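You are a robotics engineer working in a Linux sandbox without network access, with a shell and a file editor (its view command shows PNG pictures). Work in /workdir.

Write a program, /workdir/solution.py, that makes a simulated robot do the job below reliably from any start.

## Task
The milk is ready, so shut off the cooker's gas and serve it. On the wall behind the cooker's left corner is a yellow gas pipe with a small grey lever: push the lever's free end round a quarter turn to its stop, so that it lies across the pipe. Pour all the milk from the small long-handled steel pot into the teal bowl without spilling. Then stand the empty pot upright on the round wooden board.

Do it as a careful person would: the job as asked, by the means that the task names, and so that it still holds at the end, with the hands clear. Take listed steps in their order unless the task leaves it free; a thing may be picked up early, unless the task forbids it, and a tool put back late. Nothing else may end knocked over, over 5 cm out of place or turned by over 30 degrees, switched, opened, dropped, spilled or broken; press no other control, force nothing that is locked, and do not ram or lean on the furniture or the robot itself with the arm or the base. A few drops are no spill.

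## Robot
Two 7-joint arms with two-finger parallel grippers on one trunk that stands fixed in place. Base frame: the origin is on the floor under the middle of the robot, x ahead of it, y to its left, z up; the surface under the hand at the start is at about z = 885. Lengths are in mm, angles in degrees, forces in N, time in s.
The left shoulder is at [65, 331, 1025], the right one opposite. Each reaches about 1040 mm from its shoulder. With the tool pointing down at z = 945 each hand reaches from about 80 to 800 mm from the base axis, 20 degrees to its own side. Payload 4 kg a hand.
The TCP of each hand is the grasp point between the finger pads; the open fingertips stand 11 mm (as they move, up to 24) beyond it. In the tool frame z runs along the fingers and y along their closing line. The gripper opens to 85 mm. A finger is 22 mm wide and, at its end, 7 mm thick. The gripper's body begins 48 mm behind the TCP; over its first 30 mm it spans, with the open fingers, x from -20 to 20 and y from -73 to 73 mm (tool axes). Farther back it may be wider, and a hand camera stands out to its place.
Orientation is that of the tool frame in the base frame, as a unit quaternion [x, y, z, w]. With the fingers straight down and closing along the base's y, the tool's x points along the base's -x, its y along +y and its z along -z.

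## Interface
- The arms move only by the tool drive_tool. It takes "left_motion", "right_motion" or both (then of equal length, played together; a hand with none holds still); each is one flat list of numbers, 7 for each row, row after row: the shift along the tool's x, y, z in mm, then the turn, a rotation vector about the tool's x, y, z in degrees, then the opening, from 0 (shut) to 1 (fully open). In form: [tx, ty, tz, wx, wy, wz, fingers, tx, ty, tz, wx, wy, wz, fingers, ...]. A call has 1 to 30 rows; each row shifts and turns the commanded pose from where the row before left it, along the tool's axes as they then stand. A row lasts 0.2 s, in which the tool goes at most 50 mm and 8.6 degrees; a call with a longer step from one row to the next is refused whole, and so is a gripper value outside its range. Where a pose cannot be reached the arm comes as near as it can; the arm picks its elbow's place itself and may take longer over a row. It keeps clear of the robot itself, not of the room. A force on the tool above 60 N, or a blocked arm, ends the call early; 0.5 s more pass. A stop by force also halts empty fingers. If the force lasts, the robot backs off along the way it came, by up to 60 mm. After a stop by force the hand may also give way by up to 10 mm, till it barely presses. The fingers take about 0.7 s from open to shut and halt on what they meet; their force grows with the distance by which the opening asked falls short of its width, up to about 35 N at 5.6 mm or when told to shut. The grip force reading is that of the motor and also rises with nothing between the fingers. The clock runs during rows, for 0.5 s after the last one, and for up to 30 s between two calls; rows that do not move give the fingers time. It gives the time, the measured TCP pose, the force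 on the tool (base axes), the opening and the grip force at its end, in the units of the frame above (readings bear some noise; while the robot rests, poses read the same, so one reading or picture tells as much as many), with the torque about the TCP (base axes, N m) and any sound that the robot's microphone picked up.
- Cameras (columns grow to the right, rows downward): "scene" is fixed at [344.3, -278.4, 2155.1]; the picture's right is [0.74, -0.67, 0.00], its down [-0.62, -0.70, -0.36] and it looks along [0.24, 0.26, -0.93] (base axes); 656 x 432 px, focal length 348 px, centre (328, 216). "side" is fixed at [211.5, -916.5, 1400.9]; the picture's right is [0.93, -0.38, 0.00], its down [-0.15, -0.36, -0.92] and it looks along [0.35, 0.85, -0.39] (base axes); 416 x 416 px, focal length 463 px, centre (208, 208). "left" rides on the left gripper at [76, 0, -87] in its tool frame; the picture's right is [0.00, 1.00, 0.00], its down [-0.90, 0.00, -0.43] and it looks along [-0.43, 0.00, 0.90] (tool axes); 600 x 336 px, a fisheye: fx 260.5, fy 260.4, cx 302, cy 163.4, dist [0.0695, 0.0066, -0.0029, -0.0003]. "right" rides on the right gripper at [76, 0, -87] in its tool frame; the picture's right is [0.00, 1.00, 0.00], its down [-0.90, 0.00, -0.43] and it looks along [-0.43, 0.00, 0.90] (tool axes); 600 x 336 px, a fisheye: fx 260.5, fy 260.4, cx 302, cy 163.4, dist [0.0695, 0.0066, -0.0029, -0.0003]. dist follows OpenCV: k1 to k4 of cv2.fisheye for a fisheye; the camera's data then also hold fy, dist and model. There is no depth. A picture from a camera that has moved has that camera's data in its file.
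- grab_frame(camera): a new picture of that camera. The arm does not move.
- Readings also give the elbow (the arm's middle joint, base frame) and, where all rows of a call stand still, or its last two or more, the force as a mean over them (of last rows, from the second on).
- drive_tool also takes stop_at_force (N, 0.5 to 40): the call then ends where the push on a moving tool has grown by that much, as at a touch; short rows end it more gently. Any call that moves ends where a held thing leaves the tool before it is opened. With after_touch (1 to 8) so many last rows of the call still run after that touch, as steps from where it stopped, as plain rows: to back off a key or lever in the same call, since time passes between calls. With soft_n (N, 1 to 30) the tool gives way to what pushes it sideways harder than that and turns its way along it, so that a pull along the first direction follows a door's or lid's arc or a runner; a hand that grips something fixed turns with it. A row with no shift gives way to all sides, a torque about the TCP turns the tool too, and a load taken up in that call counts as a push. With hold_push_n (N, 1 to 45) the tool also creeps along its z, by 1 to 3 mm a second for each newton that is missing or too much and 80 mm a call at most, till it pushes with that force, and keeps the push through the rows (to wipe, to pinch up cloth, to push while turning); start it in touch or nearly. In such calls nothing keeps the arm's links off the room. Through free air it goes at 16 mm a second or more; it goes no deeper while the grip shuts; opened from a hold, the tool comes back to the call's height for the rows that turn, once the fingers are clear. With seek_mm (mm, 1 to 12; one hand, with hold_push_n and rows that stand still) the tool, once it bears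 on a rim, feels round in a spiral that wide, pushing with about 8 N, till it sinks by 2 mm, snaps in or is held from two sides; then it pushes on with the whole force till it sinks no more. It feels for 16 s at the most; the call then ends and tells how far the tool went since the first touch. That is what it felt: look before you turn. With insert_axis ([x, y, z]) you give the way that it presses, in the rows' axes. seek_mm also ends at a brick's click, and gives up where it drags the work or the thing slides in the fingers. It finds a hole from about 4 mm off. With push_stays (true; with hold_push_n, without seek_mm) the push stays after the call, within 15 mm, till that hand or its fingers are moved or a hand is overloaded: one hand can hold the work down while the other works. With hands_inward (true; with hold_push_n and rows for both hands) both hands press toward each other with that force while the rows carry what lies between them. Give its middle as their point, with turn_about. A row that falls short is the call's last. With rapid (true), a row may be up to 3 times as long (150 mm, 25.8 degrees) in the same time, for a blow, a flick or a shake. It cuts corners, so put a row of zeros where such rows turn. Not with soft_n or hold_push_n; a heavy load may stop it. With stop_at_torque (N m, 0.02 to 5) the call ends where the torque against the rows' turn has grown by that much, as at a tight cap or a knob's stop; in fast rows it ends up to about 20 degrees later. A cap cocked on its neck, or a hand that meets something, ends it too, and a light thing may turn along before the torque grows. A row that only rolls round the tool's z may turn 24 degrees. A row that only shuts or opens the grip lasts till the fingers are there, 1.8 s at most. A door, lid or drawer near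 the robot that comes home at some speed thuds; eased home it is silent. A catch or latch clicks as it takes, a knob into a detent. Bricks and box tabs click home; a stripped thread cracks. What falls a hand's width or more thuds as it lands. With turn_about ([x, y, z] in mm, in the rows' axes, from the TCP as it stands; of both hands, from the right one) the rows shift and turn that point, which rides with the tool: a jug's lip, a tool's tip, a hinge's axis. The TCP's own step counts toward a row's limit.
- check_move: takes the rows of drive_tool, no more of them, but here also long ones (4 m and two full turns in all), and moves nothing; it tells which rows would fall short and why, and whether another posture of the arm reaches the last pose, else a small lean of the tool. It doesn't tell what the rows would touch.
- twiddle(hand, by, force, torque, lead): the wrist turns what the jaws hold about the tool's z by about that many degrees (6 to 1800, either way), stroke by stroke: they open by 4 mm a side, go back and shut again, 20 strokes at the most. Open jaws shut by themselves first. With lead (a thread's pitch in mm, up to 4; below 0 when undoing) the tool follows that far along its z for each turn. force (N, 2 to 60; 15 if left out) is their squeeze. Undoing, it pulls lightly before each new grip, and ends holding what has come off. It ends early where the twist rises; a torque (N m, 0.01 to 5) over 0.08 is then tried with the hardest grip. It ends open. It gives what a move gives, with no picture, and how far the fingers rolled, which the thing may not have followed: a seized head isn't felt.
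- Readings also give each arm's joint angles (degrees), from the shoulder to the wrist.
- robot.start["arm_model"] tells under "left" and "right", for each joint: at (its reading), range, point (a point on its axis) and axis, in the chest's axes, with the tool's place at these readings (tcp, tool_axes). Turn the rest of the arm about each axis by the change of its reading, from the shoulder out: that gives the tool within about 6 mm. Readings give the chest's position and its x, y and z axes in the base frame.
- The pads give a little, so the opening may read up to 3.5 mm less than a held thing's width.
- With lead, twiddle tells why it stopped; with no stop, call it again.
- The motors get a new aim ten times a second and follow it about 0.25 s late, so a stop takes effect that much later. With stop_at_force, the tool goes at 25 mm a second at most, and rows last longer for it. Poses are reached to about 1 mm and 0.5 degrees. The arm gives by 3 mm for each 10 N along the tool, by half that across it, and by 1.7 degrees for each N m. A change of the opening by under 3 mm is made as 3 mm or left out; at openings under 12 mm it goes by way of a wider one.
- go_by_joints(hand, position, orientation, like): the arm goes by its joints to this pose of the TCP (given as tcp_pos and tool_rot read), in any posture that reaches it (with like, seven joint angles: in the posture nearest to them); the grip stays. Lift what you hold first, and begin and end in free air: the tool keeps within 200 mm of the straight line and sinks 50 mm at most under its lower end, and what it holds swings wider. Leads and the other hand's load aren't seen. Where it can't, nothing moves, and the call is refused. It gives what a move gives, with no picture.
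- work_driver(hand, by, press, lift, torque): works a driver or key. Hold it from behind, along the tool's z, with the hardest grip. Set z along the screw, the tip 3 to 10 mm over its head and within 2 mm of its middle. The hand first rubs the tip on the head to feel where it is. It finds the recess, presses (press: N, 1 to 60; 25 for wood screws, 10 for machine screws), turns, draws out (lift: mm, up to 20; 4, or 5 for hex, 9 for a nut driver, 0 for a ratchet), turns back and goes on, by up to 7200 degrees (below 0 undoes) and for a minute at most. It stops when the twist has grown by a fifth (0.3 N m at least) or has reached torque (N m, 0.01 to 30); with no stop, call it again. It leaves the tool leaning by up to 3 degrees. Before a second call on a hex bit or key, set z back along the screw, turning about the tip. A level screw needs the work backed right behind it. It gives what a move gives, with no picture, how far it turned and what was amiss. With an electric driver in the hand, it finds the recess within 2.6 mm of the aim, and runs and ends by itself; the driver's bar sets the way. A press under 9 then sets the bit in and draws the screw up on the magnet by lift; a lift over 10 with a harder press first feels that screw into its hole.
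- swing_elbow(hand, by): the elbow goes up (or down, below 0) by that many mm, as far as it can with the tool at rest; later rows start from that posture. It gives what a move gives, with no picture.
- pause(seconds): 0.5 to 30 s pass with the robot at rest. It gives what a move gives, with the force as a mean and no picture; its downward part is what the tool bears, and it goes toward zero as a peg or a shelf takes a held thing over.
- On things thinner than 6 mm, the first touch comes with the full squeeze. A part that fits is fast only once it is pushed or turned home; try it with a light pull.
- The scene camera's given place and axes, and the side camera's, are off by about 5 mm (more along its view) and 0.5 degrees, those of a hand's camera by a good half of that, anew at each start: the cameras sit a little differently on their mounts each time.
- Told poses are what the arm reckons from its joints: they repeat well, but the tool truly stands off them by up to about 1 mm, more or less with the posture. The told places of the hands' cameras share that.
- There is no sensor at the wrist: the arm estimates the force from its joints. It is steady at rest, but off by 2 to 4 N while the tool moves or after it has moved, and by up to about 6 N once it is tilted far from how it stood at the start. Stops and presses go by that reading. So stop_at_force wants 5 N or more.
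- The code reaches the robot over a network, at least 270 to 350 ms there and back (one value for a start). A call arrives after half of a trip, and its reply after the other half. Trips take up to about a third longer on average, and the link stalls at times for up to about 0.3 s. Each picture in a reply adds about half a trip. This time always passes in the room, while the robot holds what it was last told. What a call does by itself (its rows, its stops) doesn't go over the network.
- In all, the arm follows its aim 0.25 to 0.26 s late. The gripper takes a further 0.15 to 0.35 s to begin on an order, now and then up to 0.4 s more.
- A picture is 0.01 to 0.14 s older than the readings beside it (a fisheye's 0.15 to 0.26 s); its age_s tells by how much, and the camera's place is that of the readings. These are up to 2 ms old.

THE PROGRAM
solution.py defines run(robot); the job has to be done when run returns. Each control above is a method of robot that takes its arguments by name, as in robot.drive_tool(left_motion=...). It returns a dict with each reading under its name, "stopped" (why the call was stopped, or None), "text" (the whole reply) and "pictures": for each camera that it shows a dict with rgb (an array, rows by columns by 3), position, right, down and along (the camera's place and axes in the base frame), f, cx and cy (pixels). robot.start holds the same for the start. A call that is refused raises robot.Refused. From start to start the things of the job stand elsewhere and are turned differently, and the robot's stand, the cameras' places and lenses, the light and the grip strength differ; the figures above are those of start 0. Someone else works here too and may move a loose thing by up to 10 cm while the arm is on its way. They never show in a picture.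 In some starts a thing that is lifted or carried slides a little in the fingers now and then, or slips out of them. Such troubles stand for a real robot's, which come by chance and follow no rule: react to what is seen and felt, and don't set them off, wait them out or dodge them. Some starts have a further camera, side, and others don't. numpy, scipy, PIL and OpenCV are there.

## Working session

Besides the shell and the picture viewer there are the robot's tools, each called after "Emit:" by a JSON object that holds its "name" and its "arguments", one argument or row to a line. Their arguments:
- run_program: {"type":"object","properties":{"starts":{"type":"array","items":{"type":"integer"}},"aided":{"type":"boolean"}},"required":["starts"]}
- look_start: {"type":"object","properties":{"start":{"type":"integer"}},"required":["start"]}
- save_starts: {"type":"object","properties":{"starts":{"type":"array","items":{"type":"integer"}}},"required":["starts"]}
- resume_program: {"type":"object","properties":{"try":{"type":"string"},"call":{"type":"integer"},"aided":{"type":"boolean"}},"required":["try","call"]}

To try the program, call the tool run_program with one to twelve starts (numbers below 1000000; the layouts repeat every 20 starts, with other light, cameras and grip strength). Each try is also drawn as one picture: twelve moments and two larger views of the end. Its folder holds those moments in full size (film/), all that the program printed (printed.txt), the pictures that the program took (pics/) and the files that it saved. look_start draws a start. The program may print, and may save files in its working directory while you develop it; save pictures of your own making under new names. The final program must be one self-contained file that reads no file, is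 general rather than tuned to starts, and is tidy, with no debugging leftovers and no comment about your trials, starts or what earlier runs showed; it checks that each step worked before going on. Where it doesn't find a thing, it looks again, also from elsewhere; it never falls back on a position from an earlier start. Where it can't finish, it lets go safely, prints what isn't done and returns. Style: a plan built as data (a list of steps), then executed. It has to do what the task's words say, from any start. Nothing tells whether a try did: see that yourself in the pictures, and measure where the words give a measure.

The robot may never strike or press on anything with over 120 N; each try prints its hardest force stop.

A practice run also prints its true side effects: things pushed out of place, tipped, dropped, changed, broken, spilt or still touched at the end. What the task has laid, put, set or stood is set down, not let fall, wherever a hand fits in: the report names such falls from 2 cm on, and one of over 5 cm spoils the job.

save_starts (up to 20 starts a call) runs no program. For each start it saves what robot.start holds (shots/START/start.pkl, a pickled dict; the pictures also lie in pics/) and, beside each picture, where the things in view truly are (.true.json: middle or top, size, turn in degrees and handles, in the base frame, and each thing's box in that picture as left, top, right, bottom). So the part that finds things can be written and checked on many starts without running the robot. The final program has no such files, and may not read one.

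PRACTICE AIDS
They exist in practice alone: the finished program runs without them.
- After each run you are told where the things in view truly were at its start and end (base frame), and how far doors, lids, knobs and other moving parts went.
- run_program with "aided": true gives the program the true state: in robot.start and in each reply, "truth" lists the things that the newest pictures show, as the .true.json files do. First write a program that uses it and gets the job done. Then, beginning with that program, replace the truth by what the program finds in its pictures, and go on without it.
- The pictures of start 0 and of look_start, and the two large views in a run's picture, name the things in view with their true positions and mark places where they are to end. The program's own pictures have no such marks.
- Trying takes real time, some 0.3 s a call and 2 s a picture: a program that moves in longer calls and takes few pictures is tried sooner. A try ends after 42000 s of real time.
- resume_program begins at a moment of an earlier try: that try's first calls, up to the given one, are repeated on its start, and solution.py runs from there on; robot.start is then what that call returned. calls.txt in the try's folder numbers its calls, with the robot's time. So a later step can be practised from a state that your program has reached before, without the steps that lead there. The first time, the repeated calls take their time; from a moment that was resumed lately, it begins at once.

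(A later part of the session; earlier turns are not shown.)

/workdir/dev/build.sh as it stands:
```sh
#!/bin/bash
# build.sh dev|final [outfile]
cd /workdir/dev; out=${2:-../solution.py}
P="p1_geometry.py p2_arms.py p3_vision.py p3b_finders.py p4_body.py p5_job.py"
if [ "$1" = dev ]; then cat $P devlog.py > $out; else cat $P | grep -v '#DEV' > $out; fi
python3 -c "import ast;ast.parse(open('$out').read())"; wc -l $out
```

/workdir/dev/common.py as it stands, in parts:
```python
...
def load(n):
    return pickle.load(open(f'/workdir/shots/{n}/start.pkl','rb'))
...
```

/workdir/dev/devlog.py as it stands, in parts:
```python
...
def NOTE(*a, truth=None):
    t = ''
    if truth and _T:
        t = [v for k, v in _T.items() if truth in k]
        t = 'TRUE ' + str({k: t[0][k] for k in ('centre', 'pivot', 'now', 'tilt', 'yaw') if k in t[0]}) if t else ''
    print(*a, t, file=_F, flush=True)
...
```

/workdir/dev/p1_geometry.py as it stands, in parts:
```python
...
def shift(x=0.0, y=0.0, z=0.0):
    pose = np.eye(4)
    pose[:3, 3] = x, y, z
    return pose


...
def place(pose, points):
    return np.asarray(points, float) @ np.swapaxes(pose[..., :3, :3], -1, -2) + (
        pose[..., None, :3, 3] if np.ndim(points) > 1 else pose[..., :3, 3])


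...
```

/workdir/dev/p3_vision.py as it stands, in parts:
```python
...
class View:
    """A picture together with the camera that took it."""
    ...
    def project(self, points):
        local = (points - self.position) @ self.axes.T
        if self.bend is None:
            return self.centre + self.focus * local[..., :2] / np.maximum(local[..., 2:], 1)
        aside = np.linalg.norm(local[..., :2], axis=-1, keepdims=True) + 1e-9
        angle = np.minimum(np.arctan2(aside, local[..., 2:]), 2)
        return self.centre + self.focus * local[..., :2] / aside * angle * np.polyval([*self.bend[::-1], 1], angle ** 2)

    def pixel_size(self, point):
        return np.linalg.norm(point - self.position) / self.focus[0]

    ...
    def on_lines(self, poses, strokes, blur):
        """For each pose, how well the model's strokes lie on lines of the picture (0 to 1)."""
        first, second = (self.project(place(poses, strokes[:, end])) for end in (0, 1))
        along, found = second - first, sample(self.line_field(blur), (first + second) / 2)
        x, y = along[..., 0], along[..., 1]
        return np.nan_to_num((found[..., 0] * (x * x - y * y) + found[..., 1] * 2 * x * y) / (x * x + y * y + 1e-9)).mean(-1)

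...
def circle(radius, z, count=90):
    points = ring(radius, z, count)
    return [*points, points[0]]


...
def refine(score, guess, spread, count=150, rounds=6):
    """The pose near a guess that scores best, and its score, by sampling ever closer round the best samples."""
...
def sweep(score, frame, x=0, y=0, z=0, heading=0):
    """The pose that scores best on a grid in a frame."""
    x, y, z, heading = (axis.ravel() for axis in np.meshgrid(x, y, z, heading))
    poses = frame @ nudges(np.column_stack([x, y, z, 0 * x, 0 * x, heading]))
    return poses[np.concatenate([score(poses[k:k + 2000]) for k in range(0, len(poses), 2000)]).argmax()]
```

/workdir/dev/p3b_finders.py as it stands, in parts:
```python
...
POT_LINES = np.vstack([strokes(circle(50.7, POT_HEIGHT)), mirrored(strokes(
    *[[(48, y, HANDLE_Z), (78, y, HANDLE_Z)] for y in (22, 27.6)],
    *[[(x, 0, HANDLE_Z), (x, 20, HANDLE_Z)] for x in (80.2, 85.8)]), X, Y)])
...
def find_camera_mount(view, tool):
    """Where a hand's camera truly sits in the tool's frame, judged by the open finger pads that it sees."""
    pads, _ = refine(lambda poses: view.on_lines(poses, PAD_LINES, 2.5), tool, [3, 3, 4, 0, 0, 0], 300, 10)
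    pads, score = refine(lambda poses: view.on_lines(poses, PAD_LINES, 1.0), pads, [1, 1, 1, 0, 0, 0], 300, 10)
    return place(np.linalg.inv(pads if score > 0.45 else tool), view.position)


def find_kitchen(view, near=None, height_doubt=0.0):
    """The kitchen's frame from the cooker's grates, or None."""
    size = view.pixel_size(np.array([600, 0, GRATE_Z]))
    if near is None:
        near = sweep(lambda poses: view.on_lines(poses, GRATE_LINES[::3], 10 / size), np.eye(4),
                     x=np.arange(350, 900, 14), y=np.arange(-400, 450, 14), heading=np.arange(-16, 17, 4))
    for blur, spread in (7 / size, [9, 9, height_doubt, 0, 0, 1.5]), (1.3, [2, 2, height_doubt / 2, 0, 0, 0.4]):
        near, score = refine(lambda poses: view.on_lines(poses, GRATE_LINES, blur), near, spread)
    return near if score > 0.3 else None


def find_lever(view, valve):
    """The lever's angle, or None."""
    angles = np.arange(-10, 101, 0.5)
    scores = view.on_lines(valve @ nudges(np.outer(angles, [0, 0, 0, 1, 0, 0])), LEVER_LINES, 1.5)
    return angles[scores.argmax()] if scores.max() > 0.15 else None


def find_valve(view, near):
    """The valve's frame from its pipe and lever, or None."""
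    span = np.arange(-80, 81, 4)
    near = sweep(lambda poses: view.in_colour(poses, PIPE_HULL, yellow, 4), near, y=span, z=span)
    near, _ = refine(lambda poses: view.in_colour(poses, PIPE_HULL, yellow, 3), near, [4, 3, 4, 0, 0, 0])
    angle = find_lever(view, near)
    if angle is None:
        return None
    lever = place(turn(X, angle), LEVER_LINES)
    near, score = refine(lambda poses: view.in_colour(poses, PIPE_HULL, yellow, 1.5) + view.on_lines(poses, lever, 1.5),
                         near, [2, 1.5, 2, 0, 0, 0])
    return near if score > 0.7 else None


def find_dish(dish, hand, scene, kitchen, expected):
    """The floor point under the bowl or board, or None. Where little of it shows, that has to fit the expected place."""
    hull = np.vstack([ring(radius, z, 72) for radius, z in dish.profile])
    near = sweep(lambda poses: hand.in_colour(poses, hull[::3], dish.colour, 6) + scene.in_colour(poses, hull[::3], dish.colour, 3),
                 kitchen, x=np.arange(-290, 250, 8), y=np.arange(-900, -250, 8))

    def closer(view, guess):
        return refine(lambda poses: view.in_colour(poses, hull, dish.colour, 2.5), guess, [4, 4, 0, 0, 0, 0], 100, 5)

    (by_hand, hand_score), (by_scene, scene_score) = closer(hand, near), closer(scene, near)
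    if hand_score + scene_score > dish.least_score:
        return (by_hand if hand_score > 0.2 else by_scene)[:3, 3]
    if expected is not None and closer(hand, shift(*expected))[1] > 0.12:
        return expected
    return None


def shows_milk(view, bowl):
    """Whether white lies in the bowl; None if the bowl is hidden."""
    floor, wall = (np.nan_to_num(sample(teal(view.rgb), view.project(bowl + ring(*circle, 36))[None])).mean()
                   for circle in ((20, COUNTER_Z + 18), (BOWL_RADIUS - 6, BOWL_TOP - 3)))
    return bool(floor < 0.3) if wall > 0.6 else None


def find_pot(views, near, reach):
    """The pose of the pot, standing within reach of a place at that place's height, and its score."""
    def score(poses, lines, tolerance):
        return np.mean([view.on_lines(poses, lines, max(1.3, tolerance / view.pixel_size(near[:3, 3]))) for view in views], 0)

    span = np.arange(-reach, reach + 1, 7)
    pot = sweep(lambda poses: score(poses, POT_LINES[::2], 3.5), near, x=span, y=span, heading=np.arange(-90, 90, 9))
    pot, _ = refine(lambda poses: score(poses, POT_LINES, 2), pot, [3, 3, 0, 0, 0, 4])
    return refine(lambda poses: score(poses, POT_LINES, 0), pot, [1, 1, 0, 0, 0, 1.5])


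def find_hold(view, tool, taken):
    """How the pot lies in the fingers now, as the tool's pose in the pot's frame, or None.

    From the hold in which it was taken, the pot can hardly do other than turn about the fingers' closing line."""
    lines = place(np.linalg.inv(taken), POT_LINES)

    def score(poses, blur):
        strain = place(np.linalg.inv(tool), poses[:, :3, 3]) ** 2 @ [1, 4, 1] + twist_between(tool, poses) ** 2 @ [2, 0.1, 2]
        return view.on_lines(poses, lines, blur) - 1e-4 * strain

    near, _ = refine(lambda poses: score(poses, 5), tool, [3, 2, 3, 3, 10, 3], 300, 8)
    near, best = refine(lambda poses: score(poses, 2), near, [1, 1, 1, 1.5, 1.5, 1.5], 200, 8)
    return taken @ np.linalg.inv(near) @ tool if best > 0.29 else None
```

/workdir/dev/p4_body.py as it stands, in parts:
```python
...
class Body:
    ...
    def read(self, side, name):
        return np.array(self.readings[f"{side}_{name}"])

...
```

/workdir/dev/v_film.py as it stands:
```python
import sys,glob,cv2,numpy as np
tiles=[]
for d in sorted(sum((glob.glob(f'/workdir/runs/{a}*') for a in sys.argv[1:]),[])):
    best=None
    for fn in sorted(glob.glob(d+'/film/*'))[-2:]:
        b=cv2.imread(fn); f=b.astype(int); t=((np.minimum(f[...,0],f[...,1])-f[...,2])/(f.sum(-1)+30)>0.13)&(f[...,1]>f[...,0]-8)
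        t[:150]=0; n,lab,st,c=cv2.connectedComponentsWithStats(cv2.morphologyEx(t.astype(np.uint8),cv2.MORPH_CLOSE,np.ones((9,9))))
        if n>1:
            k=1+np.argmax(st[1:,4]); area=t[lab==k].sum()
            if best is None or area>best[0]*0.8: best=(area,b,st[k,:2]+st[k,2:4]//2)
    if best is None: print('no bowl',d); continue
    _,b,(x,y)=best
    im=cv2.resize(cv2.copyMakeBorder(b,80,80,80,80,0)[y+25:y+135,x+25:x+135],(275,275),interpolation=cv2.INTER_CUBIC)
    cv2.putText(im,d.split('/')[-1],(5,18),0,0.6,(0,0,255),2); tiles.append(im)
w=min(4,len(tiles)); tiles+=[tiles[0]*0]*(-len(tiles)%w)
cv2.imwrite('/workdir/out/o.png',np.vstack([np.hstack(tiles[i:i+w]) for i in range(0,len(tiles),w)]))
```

View /workdir/out/o.png

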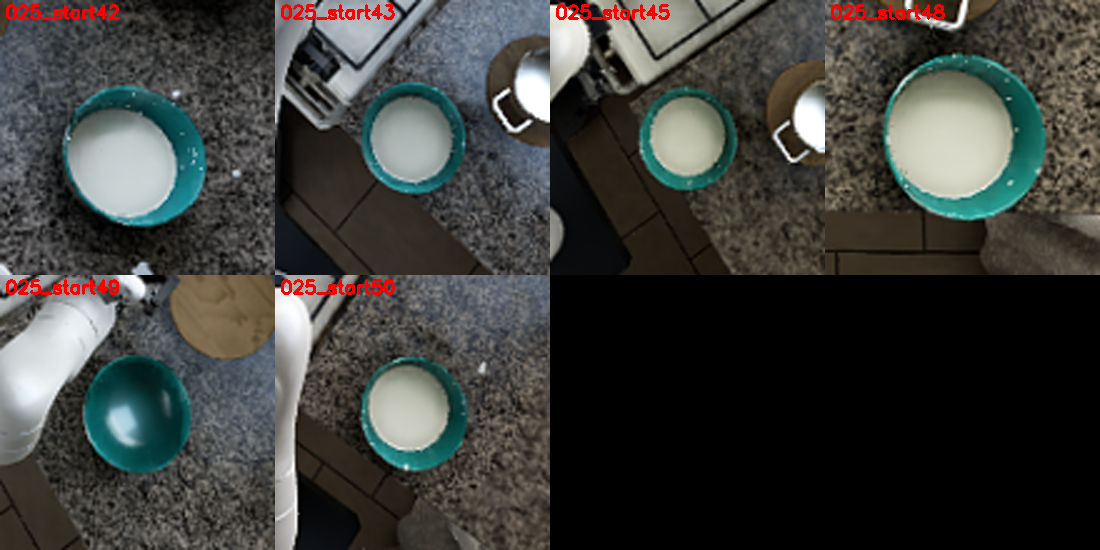

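```bash
cd /workdir; awk '/>> take_pot/{f=1} f' runs/025_start49/log.txt | grep -v 'leg c\|^grasp\|easiest\|^bowl\|^board' | cut -c1-130 | sed 's/q\[[^]]*\]//' | head -32; echo; awk '/>> take_pot/{f=1} f' runs/025_start50/log.txt | grep -v 'leg c\|^grasp\|easiest\|^bowl\|^board\|  look' | cut -c1-150 | sed 's/q\[[^]]*\]//' | head -30;  grep -A7 '>> pour' runs/025_start42/log.txt | cut -c1-150
```

```text
>> take_pot 
  look right 4 
  look scene 5 
pot [ 777.2 -141.7  915. ] -0.0 0.4 
  look right 6 
pot close [ 786. -140.  915.] 0.0 0.51 
  93 r drive2 p[ 718. -219. 1048.]  dp[-0.3 -0.3  0.7] F[-1.2  0.5  1.3] w38.4 stops so far: 1 
  95 r drive5 p[ 762. -202. 1009.]  dp[ 0.3 -0.2 -0.4] F[-0.9  0.5  1.1] w38.4 stops so far: 1 
  look right 7 
pot close [780.7 -26.1 915. ] -12.0 0.32 
TROUBLE the pot is not to be seen from close by 
>> recover_right 
  98 r drive3 p[ 762. -202. 1009.]  dp[0.1 0.  0.1] F[-0.8  0.4  1.1] w38.4 stops so far: 1 
  100 r drive8 p[ 683. -231. 1079.]  dp[ 0.1  0.1 -0.4] F[0.  1.5 0.6] w38.4 stops so far: 1 
  102 r drive3 p[ 683. -231. 1079.]  dp[-0.1  0.1  0.1] F[0.  1.5 0.6] w84.7 stops so far: 1 
  105 r drive6 p[ 683. -233. 1131.]  dp[ 0.1 -1.3  0.7] F[0.6 1.6 0.9] w84.7 stops so far: 1 
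  107 r drive9 p[ 728. -308. 1129.]  dp[-0.2  0.7 -1.1] F[-1.1  0.8  1.5] w84.7 stops so far: 1 
>> take_pot 
  look right 8 
  look scene 9 
pot [ 783.4 -140.6  915. ] 0.0 0.42 
  look right 10 
pot close [ 786.3 -140.3  915. ] 0.0 0.5 
  132 r drive2 p[ 719. -218. 1047.]  dp[ 0.6 -0.1 -0.4] F[-0.5  1.   0.6] w38.8 stops so far: 1 
  134 r drive5 p[ 762. -202. 1010.]  dp[-0.1  0.2  0.6] F[-0.6  0.9  1.6] w38.8 stops so far: 1 
  look right 11 
pot close [777.1 -25.4 915. ] -14.0 0.31 
TROUBLE the pot is not to be seen from close by 
>> recover_right 
  136 r drive3 p[ 762. -202. 1010.]  dp[0.  0.  0.1] F[-0.5  1.   1.6] w38.8 stops so far: 1 
  139 r drive8 p[ 683. -231. 1079.]  dp[ 0.5  0.2 -0.6] F[ 0.2  0.2 -0.4] w38.8 stops so far: 1 
  141 r drive3 p[ 683. -231. 1079.]  dp[0.  0.1 0. ] F[ 0.2  0.2 -0.5] w85.1 stops so far: 1 

>> take_pot 
pot [682.9 -94.9 915. ] -1.0 0.46 
pot close [685.5 -89.5 915. ] -0.0 0.53 
  95 r drive2 p[ 638.  -19. 1067.]  dp[ 0.2 -0.3  0.3] F[ 1.7 -0.6 -1.3] w38.9 stops so far: 1 
  97 r drive5 p[ 671.  -30. 1018.]  dp[ 0.5  0.4 -0.2] F[ 1.  -1.2  0.3] w38.9 stops so far: 1 
pot close [685.4 -90.  915. ] -0.0 0.47 
  101 r drive13 p[697. -41. 977.]  dp[ 0.2 -0.3 -0.1] F[ 1.8 -1.3 -0.1] w38.9 stops so far: 1 
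  103 r drive3 p[696. -41. 978.]  dp[-0.9  0.2  0.8] F[ 2.7 -2.  -0.5] w6.9 stops so far: 1 
held [684.6 -87.7 946.9] tilt 3.0 slid [ 2.8 -0.5  0.3] 
  106 r drive7 p[ 696.  -42. 1036.]  dp[-0.1 -0.6 -2. ] F[ 1.5 -0.5  0.1] w0.0 stops so far: 1 stopped in row 7 (right h
TROUBLE the right arm was stopped: stopped in row 7 (right hand): the held thing left the tool; the commanded pose is now the measured one 
>> recover_right 
  108 r drive3 p[ 696.  -42. 1036.]  dp[ 0.1  0.1 -0.2] F[ 1.7 -0.7  0.1] w38.0 stops so far: 1 
  110 r drive8 p[ 638.  -20. 1126.]  dp[0.4 0.3 0.1] F[ 1.4 -1.5 -0.6] w38.0 stops so far: 1 
  113 r drive3 p[ 637.  -20. 1125.]  dp[-0.3 -0.5 -0.4] F[ 1.8 -1.4 -0.5] w85.1 stops so far: 1 
  114 r drive2 p[ 637.  -20. 1130.]  dp[-0.4  0.  -0.1] F[ 1.7 -1.1 -1.1] w85.1 stops so far: 1 
  117 r drive9 p[ 638.   70. 1130.]  dp[ 0.3 -0.1 -0.2] F[ 1.  -1.3 -0.8] w85.1 stops so far: 1 
>> take_pot 
pot [690.3 -83.1 915. ] -1.0 0.41 
pot close [691.3 -82.  915. ] 0.0 0.52 
  141 r drive2 p[ 643.  -12. 1067.]  dp[ 0.1 -0.  -0.1] F[ 0.9 -0.9 -0.5] w38.9 stops so far: 1 
  143 r drive5 p[ 676.  -24. 1018.]  dp[ 0.3 -0.3  0.3] F[ 1.7 -1.3 -1.1] w38.9 stops so far: 1 
pot close [690.1 -82.8 915. ] 0.0 0.47 
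  147 r drive13 p[701. -34. 977.]  dp[-0.5  0.2 -0.1] F[ 1.3 -1.3  0.6] w38.9 stops so far: 1 
  149 r drive3 p[701. -34. 977.]  dp[ 0.3 -0.5  0.3] F[ 2.  -2.6  1.7] w6.9 stops so far: 1 
held [689.4 -82.  945.8] tilt 1.0 slid [ 1.  -0.6 -0.1] 
  152 r drive7 p[ 701.  -34. 1037.]  dp[ 0.   0.2 -0.3] F[ 1.  -1.5 -5. ] w5.9 stops so far: 1 
>> carry_to_bowl 
held [ 691.6  -82.1 1003.2] tilt 4.0 slid [-0.7 -3.8 -0.3] 
  161 r drive29 p[ 410. -316. 1042.]  dp[ 0.7 -0.1  1. ] F[ 1.2 -0.4 -3.9] w5.9 stops so far: 1 
>> pour 
  131 r drive4 p[ 559. -464. 1027.] q[ -24   40  -54   80 -117  -96   55] dp[ 0.5 -0.2 -0.3] F[-1.7 -3.9 -2.3] w6.5 
  136 r drive20 p[ 488. -532. 1052.] q[-112   86  -96  126 -127  -10   71] dp[-1.1  0.5  0.3] F[ 2.7 -0.4 -1.9] w6.5 
  look right 13 
held [ 500.9 -479.3 1027.8] tilt 109.0 slid [-0.2 -1.9  1.4] 
  141 r drive2 p[ 490. -536. 1060.] q[-110   94 -102  122 -128  -18   74] dp[ 0.6  0.  -0. ] F[ 1.2  0.4 -2.1] w6.5 
  146 r drive20 p[ 560. -465. 1038.] q[ -27   40  -58   78 -118  -97   57] dp[0.1 0.4 0.4] F[-1.1 -1.5 -1.4] w6.5 
>> check_bowl 
```

```bash
cd /workdir/dev; cat > lk.py <<'EOF'
import pickle,glob,re,os
os.environ['OMP_NUM_THREADS']='1'; os.environ['OPENBLAS_NUM_THREADS']='1'
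exec(''.join(open('/workdir/dev/'+f).read() for f in 'p1_geometry.py p2_arms.py p3_vision.py p3b_finders.py'.split()))
np.set_printoptions(suppress=True,precision=2,linewidth=200)
def looks(r): return pickle.load(open(f'/workdir/runs/{r}/looks.pkl','rb'))
def view(d):
    v=View.__new__(View); v.__dict__.update(d['view']); v.rgb=d['rgb'].astype(np.float32); v.fields={}; return v
def draw(v,pose,lines,im=None,c=(0,0,255)):
    im=v.rgb[...,::-1].astype(np.uint8).copy() if im is None else im
    for p in v.project(place(pose,lines.mean(1))): cv2.circle(im,tuple(np.clip(p,-99,9999).astype(int).tolist()),1,c,-1)
    return im
EOF
python3 - <<'EOF'
from lk import *
D=looks('025_start49'); true=shift(786,-140,915); ims=[]
for i in (6,7):
    v=view(D[i]); print([ (t,v.on_lines(true[None],POT_LINES,max(1.3,t/v.pixel_size(true[:3,3])))[0].round(2)) for t in (0,2,3.5)], v.pixel_size(true[:3,3]))
    p,s=find_pot([v],true,0); print(p[:3,3],s); im=draw(v,p,POT_LINES,c=(0,255,0))
    p,s=find_pot([v],true,112); print(p[:3,3],s,[ (t,v.on_lines(p[None],POT_LINES,max(1.3,t/v.pixel_size(true[:3,3])))[0].round(2)) for t in (0,2,3.5)]); ims.append(draw(v,p,POT_LINES,im))
cv2.imwrite('../out/o.png',np.hstack(ims))
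EOF
grep -h 'pot close' ../runs/02[035]_*/log.txt | awk '{for(i=1;i<=NF;i++) if($i ~ /\]$/){print $(i+2); break}}' | tr '\n' ' '
```

```text
[(0, np.float64(0.5)), (2, np.float64(0.46)), (3.5, np.float64(0.35))] 1.047721178472747
[ 786.02 -140.07  915.  ] 0.5050955690635172
[ 786.02 -140.07  915.  ] 0.5050955690635172 [(0, np.float64(0.51)), (2, np.float64(0.46)), (3.5, np.float64(0.35))]
[(0, np.float64(0.42)), (2, np.float64(0.35)), (3.5, np.float64(0.27))] 0.8381685734523261
[ 785.48 -140.23  915.  ] 0.4245300767155608
[780.67 -26.13 915.  ] 0.31907326190985036 [(0, np.float64(0.32)), (2, np.float64(0.3)), (3.5, np.float64(0.26))]
0.52 0.44 0.61 0.55 0.45 0.67 0.57 0.46 0.64 0.52 0.44 0.59 0.54 0.48 0.62 0.56 0.49 0.63 0.53 0.47 0.64 0.53 0.48 0.65 0.56 0.49 0.64 0.51 0.47 0.63 0.51 0.47 0.62 0.54 0.43 0.62 0.56 0.46 0.62 0.53 0.47 0.6 0.51 0.32 0.5 0.31 0.5 0.31 0.49 0.31 0.5 0.32 0.49 0.31 0.53 0.47 0.52 0.47 0.68 
```

View /workdir/out/o.png

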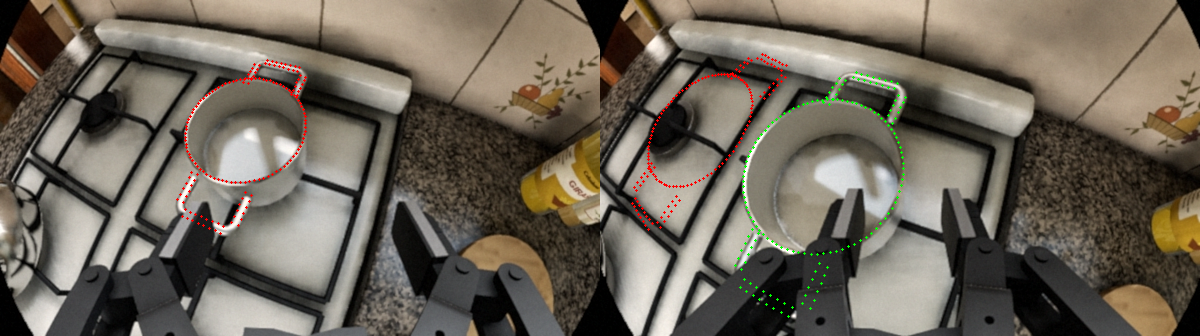

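```bash
cd /workdir/dev; python3 - <<'EOF'
p=open('p3b_finders.py').read()
old=p[p.index("    span = np.arange(-reach, reach + 1, 7)\n"):p.index("def find_hold(")]
new='''    def closer(guess):
        guess, _ = refine(lambda poses: score(poses, POT_LINES, 2), guess, [3, 3, 0, 0, 0, 4])
        return refine(lambda poses: score(poses, POT_LINES, 0), guess, [1, 1, 0, 0, 0, 1.5])

    thirds = np.array_split(np.arange(-reach, reach + 1, 6), 3)
    guesses = [sweep(lambda poses: score(poses, POT_LINES[::2], 3), near, x=x, y=y, heading=np.arange(-90, 90, 9))
               for x in thirds for y in thirds]
    return max(map(closer, [near, *guesses]), key=lambda found: found[1])


'''
p=p.replace(old,new); open('p3b_finders.py','w').write(p)
EOF
cat > t_pot.py <<'EOF'
from lk import *
import lk,time,sys
def cases():
    for d in sorted(glob.glob('/workdir/runs/*/looks.pkl')):
        r=d.split('/')[-2]
        if not os.path.exists(f'/workdir/runs/{r}/log.txt'): continue
        L=open(f'/workdir/runs/{r}/log.txt').read().split('\n'); last=[]; seen=set(); K=None
        for l in L:
            if l.startswith('kitchen'): K=np.array(re.findall(r'-?[\d.]+',l)[:3],float)
            if l.startswith('  look'): last.append(int(l.split()[2]))
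            if l.startswith(('pot close','pot [')):
                v=np.array(re.findall(r'-?[\d.]+',l.split('TRUE')[0]),float); kind='far' if l.startswith('pot [') else 'end' if v[2]<910 else 'mid' if 'mid' not in seen else 'near'
                if kind in seen: continue
                seen.add(kind); yield r,kind,last[-2:] if kind=='far' else last[-1:],v,K
def one(c):
    r,kind,idx,v,K=c; D=looks(r); views=[view(D[i]) for i in idx]; found=[]
    true=K+[115,-135,915] if kind!='end' else v[:3]
    orig=lk.refine
    def spy(score,guess,spread,*a):
        o=orig(score,guess,spread,*a)
        if spread[0]==1: found.append(o)
        return o
    lk.refine=spy; t=time.process_time()
    if kind=='far':
        for near,reach in (shift(*K)@shift(z=915),238),(shift(*K)@shift(-20,-500,890),238): lk.find_pot(views,near,reach)
    else: lk.find_pot(views,shift(*true)@shift(37,-41,0),112 if kind!='end' else 70)
    lk.refine=orig
    good=[s for p,s in found if np.linalg.norm(p[:3,3]-true)<14]; bad=[s for p,s in found if np.linalg.norm(p[:3,3]-true)>=14]
    return kind,r,max(good+[0]),max(bad),time.process_time()-t
if __name__=='__main__':
    from multiprocessing import Pool
    R=Pool(2).map(one,list(cases()))
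    for k in ('far','mid','near','end'):
        A=np.array([x[2:] for x in R if x[0]==k]); print(k,len(A),'true',np.sort(A[:,0])[:6],'false',np.sort(A[:,1])[-6:],'least gap',np.sort(A[:,0]-A[:,1])[:3],'cpu',A[:,2].mean().round(1))
EOF
time python3 t_pot.py
```

```text
far 19 true [0.33 0.4  0.41 0.42 0.42 0.43] false [0.27 0.27 0.28 0.28 0.28 0.29] least gap [0.1  0.13 0.13] cpu 12.3
mid 19 true [0.51 0.51 0.51 0.52 0.52 0.52] false [0.24 0.26 0.28 0.28 0.29 0.3 ] least gap [0.24 0.26 0.26] cpu 1.7
near 19 true [0.42 0.43 0.44 0.44 0.45 0.46] false [0.24 0.26 0.27 0.27 0.29 0.3 ] least gap [0.13 0.17 0.18] cpu 1.7
end 18 true [0.59 0.6  0.61 0.62 0.62 0.62] false [0.2  0.21 0.21 0.21 0.21 0.21] least gap [0.41 0.41 0.42] cpu 1.3
real	2m53.085s
user	5m3.367s
sys	0m19.901s
```

```bash
cd /workdir/dev; python3 - <<'EOF'
p=open('p3b_finders.py').read()
def before(anchor,note):
    global p
    assert p.count(anchor)==1,anchor
    p=p.replace(anchor,f"    {note}  #DEV\n"+anchor)
before("    return place(np.linalg.inv(pads if score","NOTE('SCORE mount', round(score, 2))")
before("    return near if score > 0.3 else None","NOTE('SCORE kitchen', round(score, 2))")
before("    return angles[scores.argmax()] if","NOTE('SCORE lever', round(scores.max(), 2))")
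before("    return near if score > 0.7 else None","NOTE('SCORE valve', round(score, 2))")
before("    if hand_score + scene_score >","NOTE('SCORE', dish.name, round(hand_score + scene_score, 2))")
before("    return bool(floor < 0.3)","NOTE('SCORE milk', round(floor, 2), round(wall, 2))")
before("    return taken @ np.linalg.inv(near) @ tool if","NOTE('SCORE hold', round(best, 2))")
open('p3b_finders.py','w').write(p)
EOF
sed -i 's/^np.set_printoptions/NOTE=lambda *a,**k:None\nnp.set_printoptions/' lk.py; cat > scores.sh <<'EOF'
#!/bin/bash
cd /workdir/runs; for k in mount kitchen lever valve bowl board hold; do echo -n "$k: "; for a in "$@"; do grep -h "SCORE $k" $a*/log.txt; done | awk '{printf "%.2f\n",$3}' | sort -n | head -8 | tr '\n' ' '; echo; done; for a in "$@"; do grep -h "SCORE milk" $a*/log.txt; done | awk '{printf "%.2f/%.2f ",$3,$4}'; echo
EOF
chmod +x scores.sh; ./build.sh dev
```

```text
1149 ../solution.py
```

Emit:
{"name": "run_program", "arguments": {
  "starts": [49,52,53,54,55,58,59]
}}

```text
start 49: the program ran to its end; ended at 200 s after 86 calls; force stops 0; side effects: none; picture: runs/026_start49/film.png
truly, at the start (base frame, mm): cooker gas valve middle [928.0, 410.0, 1035.0], turned to 90.0 degrees (shut 0.0, open 90.0); small pot middle [785.0, -140.0, 948.0], turned 0.0 degrees; bowl middle [523.0, -492.0, 922.0], turned 67.0 degrees; round serving board middle [717.0, -444.0, 898.0], turned 95.0 degrees; french door lever middle [320.0, 476.0, 930.0], turned to -0.0 degrees (shut 0.0, open 40.0); kettle lid middle [557.0, 143.0, 1022.0], turned 80.0 degrees; ignition button middle [396.0, -130.0, 815.0], slid to -0.0 (shut 0.0, open 4.0); stove kettle middle [555.0, 130.0, 1002.0], turned 80.0 degrees; back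 right burner knob middle [390.0, -35.0, 815.0], turned to 0.0 degrees (shut 0.0, open 160.0); front right burner knob middle [390.0, -200.0, 815.0], turned to 0.0 degrees (shut 0.0, open 160.0); back left burner knob middle [390.0, 60.0, 815.0], turned to 0.0 degrees (shut 0.0, open 160.0); right french door middle [594.0, 505.0, 972.0], turned to 96.0 degrees (shut 0.0, open 100.0)
truly, at the end (base frame, mm): cooker gas valve middle [928.0, 395.0, 1020.0], turned to -0.0 degrees (shut 0.0, open 90.0); small pot middle [720.0, -443.0, 939.0], turned 13.0 degrees; bowl middle [523.0, -492.0, 922.0], turned 67.0 degrees; round serving board middle [717.0, -444.0, 898.0], turned 95.0 degrees; right french door middle [594.0, 505.0, 972.0], turned to 96.0 degrees (shut 0.0, open 100.0); kettle lid middle [557.0, 143.0, 1022.0], turned 80.0 degrees; stove kettle middle [555.0, 130.0, 1002.0], turned 80.0 degrees; ignition button middle [396.0, -130.0, 815.0], slid to -0.0 (shut 0.0, open 4.0); back right burner knob middle [390.0, -35.0, 815.0], turned to 0.0 degrees (shut 0.0, open 160.0); front right burner knob middle [390.0, -200.0, 815.0], turned to 0.0 degrees (shut 0.0, open 160.0); back left burner knob middle [390.0, 60.0, 815.0], turned to 0.0 degrees (shut 0.0, open 160.0)
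truly, parts that move: cooker gas valve turns from 0 (shut) to 90 (open) degrees: 90 at the start, -0 to 90 on the way, -0 at the end; french door lever turns from 0 (shut) to 40 (open) degrees: -0 at the start, -0 to -0 on the way, -0 at the end; ignition button slides from 0 (shut) to 4 (open) mm: -0 at the start, -0 to -0 on the way, -0 at the end; back right burner knob turns from 0 (shut) to 160 (open) degrees: 0 at the start, 0 to 0 on the way, 0 at the end; front right burner knob turns from 0 (shut) to 160 (open) degrees: 0 at the start, 0 to 0 on the way, 0 at the end; back left burner knob turns from 0 (shut) to 160 (open) degrees: 0 at the start, 0 to 0 on the way, 0 at the end; right french door turns from 0 (shut) to 100 (open) degrees: 96 at the start, 96 to 96 on the way, 96 at the end; front left burner knob turns from 0 (shut) to 160 (open) degrees: 0 at the start, 0 to 0 on the way, 0 at the end
done: find the cooker
done: shut the gas valve
done: pour the milk into the bowl
done: stand the pot on the board
done: epilogue

start 52: the program ran to its end; ended at 355 s after 127 calls; force stops 0; side effects: spilled 17 ml or g; something was spilt; picture: runs/026_start52/film.png
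truly, at the start (base frame, mm): cooker gas valve middle [828.0, 460.0, 1035.0], turned to 90.0 degrees (shut 0.0, open 90.0); small pot middle [685.0, -90.0, 948.0], turned 0.0 degrees; bowl middle [336.0, -338.0, 922.0], turned -92.0 degrees; round serving board middle [529.0, -371.0, 898.0], turned -16.0 degrees; french door lever middle [220.0, 526.0, 930.0], turned to -0.0 degrees (shut 0.0, open 40.0); kettle lid middle [457.0, 193.0, 1022.0], turned 80.0 degrees; stove kettle middle [455.0, 180.0, 1002.0], turned 80.0 degrees; ignition button middle [296.0, -80.0, 815.0], slid to -0.0 (shut 0.0, open 4.0); front right burner knob middle [290.0, -150.0, 815.0], turned to 0.0 degrees (shut 0.0, open 160.0); right french door middle [494.0, 555.0, 972.0], turned to 96.0 degrees (shut 0.0, open 100.0); back right burner knob middle [290.0, 15.0, 815.0], turned to 0.0 degrees (shut 0.0, open 160.0)
truly, at the end (base frame, mm): cooker gas valve middle [828.0, 445.0, 1020.0], turned to -0.0 degrees (shut 0.0, open 90.0); small pot middle [617.0, -137.0, 933.0], turned 49.0 degrees; bowl middle [336.0, -338.0, 922.0], turned -92.0 degrees; round serving board middle [529.0, -371.0, 898.0], turned -16.0 degrees; right french door middle [494.0, 555.0, 972.0], turned to 96.0 degrees (shut 0.0, open 100.0); oil bottle middle [685.0, -440.0, 1005.0], turned -90.0 degrees; vinegar bottle middle [685.0, -510.0, 1000.0], turned -80.0 degrees; kettle lid middle [457.0, 193.0, 1022.0], turned 80.0 degrees; stove kettle middle [455.0, 180.0, 1002.0], turned 80.0 degrees; front right burner knob middle [290.0, -150.0, 815.0], turned to 0.0 degrees (shut 0.0, open 160.0); ignition button middle [296.0, -80.0, 815.0], slid to -0.0 (shut 0.0, open 4.0)
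truly, parts that move: cooker gas valve turns from 0 (shut) to 90 (open) degrees: 90 at the start, -0 to 90 on the way, -0 at the end; french door lever turns from 0 (shut) to 40 (open) degrees: -0 at the start, -0 to -0 on the way, -0 at the end; ignition button slides from 0 (shut) to 4 (open) mm: -0 at the start, -0 to -0 on the way, -0 at the end; front right burner knob turns from 0 (shut) to 160 (open) degrees: 0 at the start, 0 to 0 on the way, 0 at the end; right french door turns from 0 (shut) to 100 (open) degrees: 96 at the start, 96 to 96 on the way, 96 at the end; back right burner knob turns from 0 (shut) to 160 (open) degrees: 0 at the start, 0 to 0 on the way, 0 at the end; back left burner knob turns from 0 (shut) to 160 (open) degrees: 0 at the start, 0 to 0 on the way, 0 at the end; front left burner knob turns from 0 (shut) to 160 (open) degrees: 0 at the start, 0 to 0 on the way, 0 at the end
done: find the cooker
done: shut the gas valve
  trouble: the right arm was stopped: stopped in row 9 (right hand): the held thing left the tool; the commanded pose is now the measured one
  trouble: the pot is not to be seen
  trouble: the pot is not to be seen from close by
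  trouble: the right arm has no free way on from here
  trouble: the right arm fell short
  trouble: the right arm fell short
  trouble: the pot is not to be seen from close by
  trouble: the right arm fell short
  trouble: the right arm fell short
not done: pour the milk into the bowl; stand the pot on the board; epilogue

start 53: the program ran to its end; ended at 245 s after 116 calls; force stops 0; side effects: small pot is still touched; picture: runs/026_start53/film.png
truly, at the start (base frame, mm): cooker gas valve middle [778.0, 460.0, 1035.0], turned to 90.0 degrees (shut 0.0, open 90.0); small pot middle [635.0, -90.0, 948.0], turned 0.0 degrees; bowl middle [274.0, -330.0, 922.0], turned -90.0 degrees; round serving board middle [462.0, -394.0, 898.0], turned 170.0 degrees; kettle lid middle [407.0, 193.0, 1022.0], turned 80.0 degrees; stove kettle middle [405.0, 180.0, 1002.0], turned 80.0 degrees; front left burner knob middle [240.0, 180.0, 815.0], turned to 0.0 degrees (shut 0.0, open 160.0); oven knob middle [240.0, 265.0, 815.0], turned to 0.0 degrees (shut 0.0, open 210.0); ignition button middle [246.0, -80.0, 815.0], slid to -0.0 (shut 0.0, open 4.0); back left burner knob middle [240.0, 110.0, 815.0], turned to 0.0 degrees (shut 0.0, open 160.0); front right burner knob middle [240.0, -150.0, 815.0], turned to 0.0 degrees (shut 0.0, open 160.0); back right burner knob middle [240.0, 15.0, 815.0], turned to 0.0 degrees (shut 0.0, open 160.0); right french door middle [444.0, 555.0, 972.0], turned to 96.0 degrees (shut 0.0, open 100.0)
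truly, at the end (base frame, mm): cooker gas valve middle [778.0, 445.0, 1020.0], turned to -0.0 degrees (shut 0.0, open 90.0); small pot middle [641.0, -90.0, 954.0], turned 3.0 degrees; bowl middle [274.0, -330.0, 922.0], turned -90.0 degrees; round serving board middle [462.0, -394.0, 898.0], turned 170.0 degrees; right french door middle [444.0, 555.0, 972.0], turned to 96.0 degrees (shut 0.0, open 100.0); stove kettle middle [405.0, 180.0, 1002.0], turned 80.0 degrees; kettle lid middle [407.0, 193.0, 1022.0], turned 80.0 degrees; oil bottle middle [604.0, -440.0, 1005.0], turned -90.0 degrees; ignition button middle [246.0, -80.0, 815.0], slid to -0.0 (shut 0.0, open 4.0)
truly, parts that move: cooker gas valve turns from 0 (shut) to 90 (open) degrees: 90 at the start, -0 to 90 on the way, -0 at the end; front left burner knob turns from 0 (shut) to 160 (open) degrees: 0 at the start, 0 to 0 on the way, 0 at the end; oven knob turns from 0 (shut) to 210 (open) degrees: 0 at the start, 0 to 0 on the way, 0 at the end; ignition button slides from 0 (shut) to 4 (open) mm: -0 at the start, -0 to -0 on the way, -0 at the end; back left burner knob turns from 0 (shut) to 160 (open) degrees: 0 at the start, 0 to 0 on the way, 0 at the end; front right burner knob turns from 0 (shut) to 160 (open) degrees: 0 at the start, 0 to 0 on the way, 0 at the end; back right burner knob turns from 0 (shut) to 160 (open) degrees: 0 at the start, 0 to 0 on the way, 0 at the end; right french door turns from 0 (shut) to 100 (open) degrees: 96 at the start, 96 to 96 on the way, 96 at the end
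done: find the cooker
done: shut the gas valve
done: pour the milk into the bowl
  trouble: the pot is not seen in the fingers
  trouble: the board is not to be seen
  trouble: the pot met something before it was down
  trouble: the pot is not seen in the fingers
  trouble: the pot is not seen in the fingers
  trouble: the pot is not seen in the fingers
  trouble: the pot is not seen in the fingers
  trouble: the pot is not seen in the fingers
  trouble: the pot is not seen in the fingers
  trouble: the pot is not seen in the fingers
not done: stand the pot on the board; epilogue

start 54: the program ran to its end; ended at 303 s after 122 calls; force stops 0; side effects: none; picture: runs/026_start54/film.png
truly, at the start (base frame, mm): cooker gas valve middle [828.0, 510.0, 1035.0], turned to 90.0 degrees (shut 0.0, open 90.0); small pot middle [685.0, -40.0, 948.0], turned 0.0 degrees; bowl middle [350.0, -300.0, 922.0], turned -79.0 degrees; round serving board middle [579.0, -385.0, 898.0], turned 131.0 degrees; kettle lid middle [457.0, 243.0, 1022.0], turned 80.0 degrees; stove kettle middle [455.0, 230.0, 1002.0], turned 80.0 degrees; front right burner knob middle [290.0, -100.0, 815.0], turned to 0.0 degrees (shut 0.0, open 160.0); ignition button middle [296.0, -30.0, 815.0], slid to -0.0 (shut 0.0, open 4.0); back left burner knob middle [290.0, 160.0, 815.0], turned to 0.0 degrees (shut 0.0, open 160.0); front left burner knob middle [290.0, 230.0, 815.0], turned to 0.0 degrees (shut 0.0, open 160.0); back right burner knob middle [290.0, 65.0, 815.0], turned to 0.0 degrees (shut 0.0, open 160.0); oven knob middle [290.0, 315.0, 815.0], turned to 0.0 degrees (shut 0.0, open 210.0)
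truly, at the end (base frame, mm): cooker gas valve middle [828.0, 495.0, 1020.0], turned to -0.0 degrees (shut 0.0, open 90.0); small pot middle [585.0, -391.0, 939.0], turned 1.0 degrees; bowl middle [350.0, -300.0, 922.0], turned -79.0 degrees; round serving board middle [579.0, -385.0, 898.0], turned 131.0 degrees; right french door middle [494.0, 605.0, 972.0], turned to 96.0 degrees (shut 0.0, open 100.0); kettle lid middle [457.0, 243.0, 1022.0], turned 80.0 degrees; stove kettle middle [455.0, 230.0, 1002.0], turned 80.0 degrees; front right burner knob middle [290.0, -100.0, 815.0], turned to 0.0 degrees (shut 0.0, open 160.0); ignition button middle [296.0, -30.0, 815.0], slid to -0.0 (shut 0.0, open 4.0); back right burner knob middle [290.0, 65.0, 815.0], turned to 0.0 degrees (shut 0.0, open 160.0)
truly, parts that move: cooker gas valve turns from 0 (shut) to 90 (open) degrees: 90 at the start, -0 to 90 on the way, -0 at the end; front right burner knob turns from 0 (shut) to 160 (open) degrees: 0 at the start, 0 to 0 on the way, 0 at the end; ignition button slides from 0 (shut) to 4 (open) mm: -0 at the start, -0 to -0 on the way, -0 at the end; back left burner knob turns from 0 (shut) to 160 (open) degrees: 0 at the start, 0 to 0 on the way, 0 at the end; front left burner knob turns from 0 (shut) to 160 (open) degrees: 0 at the start, 0 to 0 on the way, 0 at the end; back right burner knob turns from 0 (shut) to 160 (open) degrees: 0 at the start, 0 to 0 on the way, 0 at the end; oven knob turns from 0 (shut) to 210 (open) degrees: 0 at the start, 0 to 0 on the way, 0 at the end; right french door turns from 0 (shut) to 100 (open) degrees: 96 at the start, 96 to 96 on the way, 96 at the end
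done: find the cooker
done: shut the gas valve
  trouble: the right arm was stopped: stopped in row 7 (right hand): the held thing left the tool; the commanded pose is now the measured one
  trouble: the right arm fell short
  trouble: the right arm fell short
done: pour the milk into the bowl
done: stand the pot on the board
done: epilogue

start 55: the program ran to its end; ended at 230 s after 103 calls; force stops 0; side effects: none; picture: runs/026_start55/film.png
truly, at the start (base frame, mm): cooker gas valve middle [878.0, 460.0, 1035.0], turned to 90.0 degrees (shut 0.0, open 90.0); small pot middle [735.0, -90.0, 948.0], turned 0.0 degrees; bowl middle [409.0, -391.0, 922.0], turned -120.0 degrees; round serving board middle [622.0, -305.0, 898.0], turned 85.0 degrees; french door lever middle [270.0, 526.0, 930.0], turned to -0.0 degrees (shut 0.0, open 40.0); right french door middle [544.0, 555.0, 972.0], turned to 96.0 degrees (shut 0.0, open 100.0); front right burner knob middle [340.0, -150.0, 815.0], turned to 0.0 degrees (shut 0.0, open 160.0); ignition button middle [346.0, -80.0, 815.0], slid to -0.0 (shut 0.0, open 4.0); kettle lid middle [507.0, 193.0, 1022.0], turned 80.0 degrees; stove kettle middle [505.0, 180.0, 1002.0], turned 80.0 degrees
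truly, at the end (base frame, mm): cooker gas valve middle [878.0, 445.0, 1020.0], turned to -0.0 degrees (shut 0.0, open 90.0); small pot middle [622.0, -301.0, 939.0], turned -62.0 degrees; bowl middle [409.0, -391.0, 922.0], turned -120.0 degrees; round serving board middle [622.0, -305.0, 898.0], turned 85.0 degrees; right french door middle [544.0, 555.0, 972.0], turned to 96.0 degrees (shut 0.0, open 100.0); kettle lid middle [507.0, 193.0, 1022.0], turned 80.0 degrees; stove kettle middle [505.0, 180.0, 1002.0], turned 80.0 degrees; front right burner knob middle [340.0, -150.0, 815.0], turned to 0.0 degrees (shut 0.0, open 160.0); ignition button middle [346.0, -80.0, 815.0], slid to -0.0 (shut 0.0, open 4.0)
truly, parts that move: cooker gas valve turns from 0 (shut) to 90 (open) degrees: 90 at the start, -0 to 90 on the way, -0 at the end; french door lever turns from 0 (shut) to 40 (open) degrees: -0 at the start, -0 to -0 on the way, -0 at the end; right french door turns from 0 (shut) to 100 (open) degrees: 96 at the start, 96 to 96 on the way, 96 at the end; front right burner knob turns from 0 (shut) to 160 (open) degrees: 0 at the start, 0 to 0 on the way, 0 at the end; ignition button slides from 0 (shut) to 4 (open) mm: -0 at the start, -0 to -0 on the way, -0 at the end; back right burner knob turns from 0 (shut) to 160 (open) degrees: 0 at the start, 0 to 0 on the way, 0 at the end; back left burner knob turns from 0 (shut) to 160 (open) degrees: 0 at the start, 0 to 0 on the way, 0 at the end; pot curtain slides from 0 (shut) to 43 (open) mm: 0 at the start, 0 to 0 on the way, 0 at the end
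done: find the cooker
done: shut the gas valve
done: pour the milk into the bowl
done: stand the pot on the board
done: epilogue

start 58: the program ran to its end; ended at 224 s after 97 calls; force stops 0; side effects: none; picture: runs/026_start58/film.png
truly, at the start (base frame, mm): cooker gas valve middle [778.0, 460.0, 1035.0], turned to 90.0 degrees (shut 0.0, open 90.0); small pot middle [635.0, -90.0, 948.0], turned 0.0 degrees; bowl middle [314.0, -421.0, 922.0], turned 103.0 degrees; round serving board middle [626.0, -321.0, 898.0], turned -171.0 degrees; kettle lid middle [407.0, 193.0, 1022.0], turned 80.0 degrees; stove kettle middle [405.0, 180.0, 1002.0], turned 80.0 degrees; front left burner knob middle [240.0, 180.0, 815.0], turned to 0.0 degrees (shut 0.0, open 160.0); back left burner knob middle [240.0, 110.0, 815.0], turned to 0.0 degrees (shut 0.0, open 160.0); oven knob middle [240.0, 265.0, 815.0], turned to 0.0 degrees (shut 0.0, open 210.0); back right burner knob middle [240.0, 15.0, 815.0], turned to 0.0 degrees (shut 0.0, open 160.0); ignition button middle [246.0, -80.0, 815.0], slid to -0.0 (shut 0.0, open 4.0); front right burner knob middle [240.0, -150.0, 815.0], turned to 0.0 degrees (shut 0.0, open 160.0)
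truly, at the end (base frame, mm): cooker gas valve middle [778.0, 445.0, 1020.0], turned to -0.0 degrees (shut 0.0, open 90.0); small pot middle [626.0, -323.0, 939.0], turned -15.0 degrees; bowl middle [314.0, -421.0, 922.0], turned 103.0 degrees; round serving board middle [626.0, -321.0, 898.0], turned -171.0 degrees; right french door middle [444.0, 555.0, 972.0], turned to 96.0 degrees (shut 0.0, open 100.0); kettle lid middle [407.0, 193.0, 1022.0], turned 80.0 degrees; stove kettle middle [405.0, 180.0, 1002.0], turned 80.0 degrees; ignition button middle [246.0, -80.0, 815.0], slid to -0.0 (shut 0.0, open 4.0); front right burner knob middle [240.0, -150.0, 815.0], turned to 0.0 degrees (shut 0.0, open 160.0); back right burner knob middle [240.0, 15.0, 815.0], turned to 0.0 degrees (shut 0.0, open 160.0)
truly, parts that move: cooker gas valve turns from 0 (shut) to 90 (open) degrees: 90 at the start, -0 to 90 on the way, -0 at the end; front left burner knob turns from 0 (shut) to 160 (open) degrees: 0 at the start, 0 to 0 on the way, 0 at the end; back left burner knob turns from 0 (shut) to 160 (open) degrees: 0 at the start, 0 to 0 on the way, 0 at the end; oven knob turns from 0 (shut) to 210 (open) degrees: 0 at the start, 0 to 0 on the way, 0 at the end; back right burner knob turns from 0 (shut) to 160 (open) degrees: 0 at the start, 0 to 0 on the way, 0 at the end; ignition button slides from 0 (shut) to 4 (open) mm: -0 at the start, -0 to -0 on the way, -0 at the end; front right burner knob turns from 0 (shut) to 160 (open) degrees: 0 at the start, 0 to 0 on the way, 0 at the end; right french door turns from 0 (shut) to 100 (open) degrees: 96 at the start, 96 to 96 on the way, 96 at the end
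done: find the cooker
done: shut the gas valve
done: pour the milk into the bowl
done: stand the pot on the board
done: epilogue

start 59: the program ran to its end; ended at 220 s after 96 calls; force stops 0; side effects: none; picture: runs/026_start59/film.png
truly, at the start (base frame, mm): cooker gas valve middle [778.0, 460.0, 1035.0], turned to 90.0 degrees (shut 0.0, open 90.0); small pot middle [635.0, -90.0, 948.0], turned 0.0 degrees; bowl middle [310.0, -406.0, 922.0], turned 166.0 degrees; round serving board middle [496.0, -360.0, 898.0], turned -90.0 degrees; kettle lid middle [407.0, 193.0, 1022.0], turned 80.0 degrees; stove kettle middle [405.0, 180.0, 1002.0], turned 80.0 degrees; front left burner knob middle [240.0, 180.0, 815.0], turned to 0.0 degrees (shut 0.0, open 160.0); back left burner knob middle [240.0, 110.0, 815.0], turned to 0.0 degrees (shut 0.0, open 160.0); oven knob middle [240.0, 265.0, 815.0], turned to 0.0 degrees (shut 0.0, open 210.0); ignition button middle [246.0, -80.0, 815.0], slid to -0.0 (shut 0.0, open 4.0); front right burner knob middle [240.0, -150.0, 815.0], turned to 0.0 degrees (shut 0.0, open 160.0); back right burner knob middle [240.0, 15.0, 815.0], turned to 0.0 degrees (shut 0.0, open 160.0)
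truly, at the end (base frame, mm): cooker gas valve middle [778.0, 445.0, 1020.0], turned to -0.0 degrees (shut 0.0, open 90.0); small pot middle [498.0, -362.0, 939.0], turned -30.0 degrees; bowl middle [310.0, -406.0, 922.0], turned 166.0 degrees; round serving board middle [496.0, -360.0, 898.0], turned -90.0 degrees; right french door middle [444.0, 555.0, 972.0], turned to 96.0 degrees (shut 0.0, open 100.0); kettle lid middle [407.0, 193.0, 1022.0], turned 80.0 degrees; stove kettle middle [405.0, 180.0, 1002.0], turned 80.0 degrees; ignition button middle [246.0, -80.0, 815.0], slid to -0.0 (shut 0.0, open 4.0); front right burner knob middle [240.0, -150.0, 815.0], turned to 0.0 degrees (shut 0.0, open 160.0); back right burner knob middle [240.0, 15.0, 815.0], turned to 0.0 degrees (shut 0.0, open 160.0)
truly, parts that move: cooker gas valve turns from 0 (shut) to 90 (open) degrees: 90 at the start, -0 to 90 on the way, -0 at the end; front left burner knob turns from 0 (shut) to 160 (open) degrees: 0 at the start, 0 to 0 on the way, 0 at the end; back left burner knob turns from 0 (shut) to 160 (open) degrees: 0 at the start, 0 to 0 on the way, 0 at the end; oven knob turns from 0 (shut) to 210 (open) degrees: 0 at the start, 0 to 0 on the way, 0 at the end; ignition button slides from 0 (shut) to 4 (open) mm: -0 at the start, -0 to -0 on the way, -0 at the end; front right burner knob turns from 0 (shut) to 160 (open) degrees: 0 at the start, 0 to 0 on the way, 0 at the end; back right burner knob turns from 0 (shut) to 160 (open) degrees: 0 at the start, 0 to 0 on the way, 0 at the end; right french door turns from 0 (shut) to 100 (open) degrees: 96 at the start, 96 to 96 on the way, 96 at the end
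done: find the cooker
done: shut the gas valve
done: pour the milk into the bowl
done: stand the pot on the board
done: epilogue
```

```bash
cd /workdir; python3 dev/v_film.py 026; dev/scores.sh 026
```

```text
mount: 0.65 0.72 0.72 0.73 0.74 0.74 0.75 0.76 
kitchen: 0.49 0.51 0.53 0.55 0.56 0.57 0.57 0.59 
lever: 0.27 0.28 0.28 0.28 0.29 0.29 0.29 0.30 
valve: 1.02 1.03 1.12 1.16 1.16 1.17 1.18 1.18 
bowl: 0.22 0.26 0.34 0.49 0.50 0.60 0.61 0.63 
board: 0.44 0.47 0.53 0.59 0.61 0.70 0.77 0.81 
hold: 0.23 0.24 0.24 0.24 0.27 0.27 0.28 0.28 
0.07/0.63 0.01/0.55 0.10/0.65 0.00/0.60 0.06/0.51 0.03/0.51 
```

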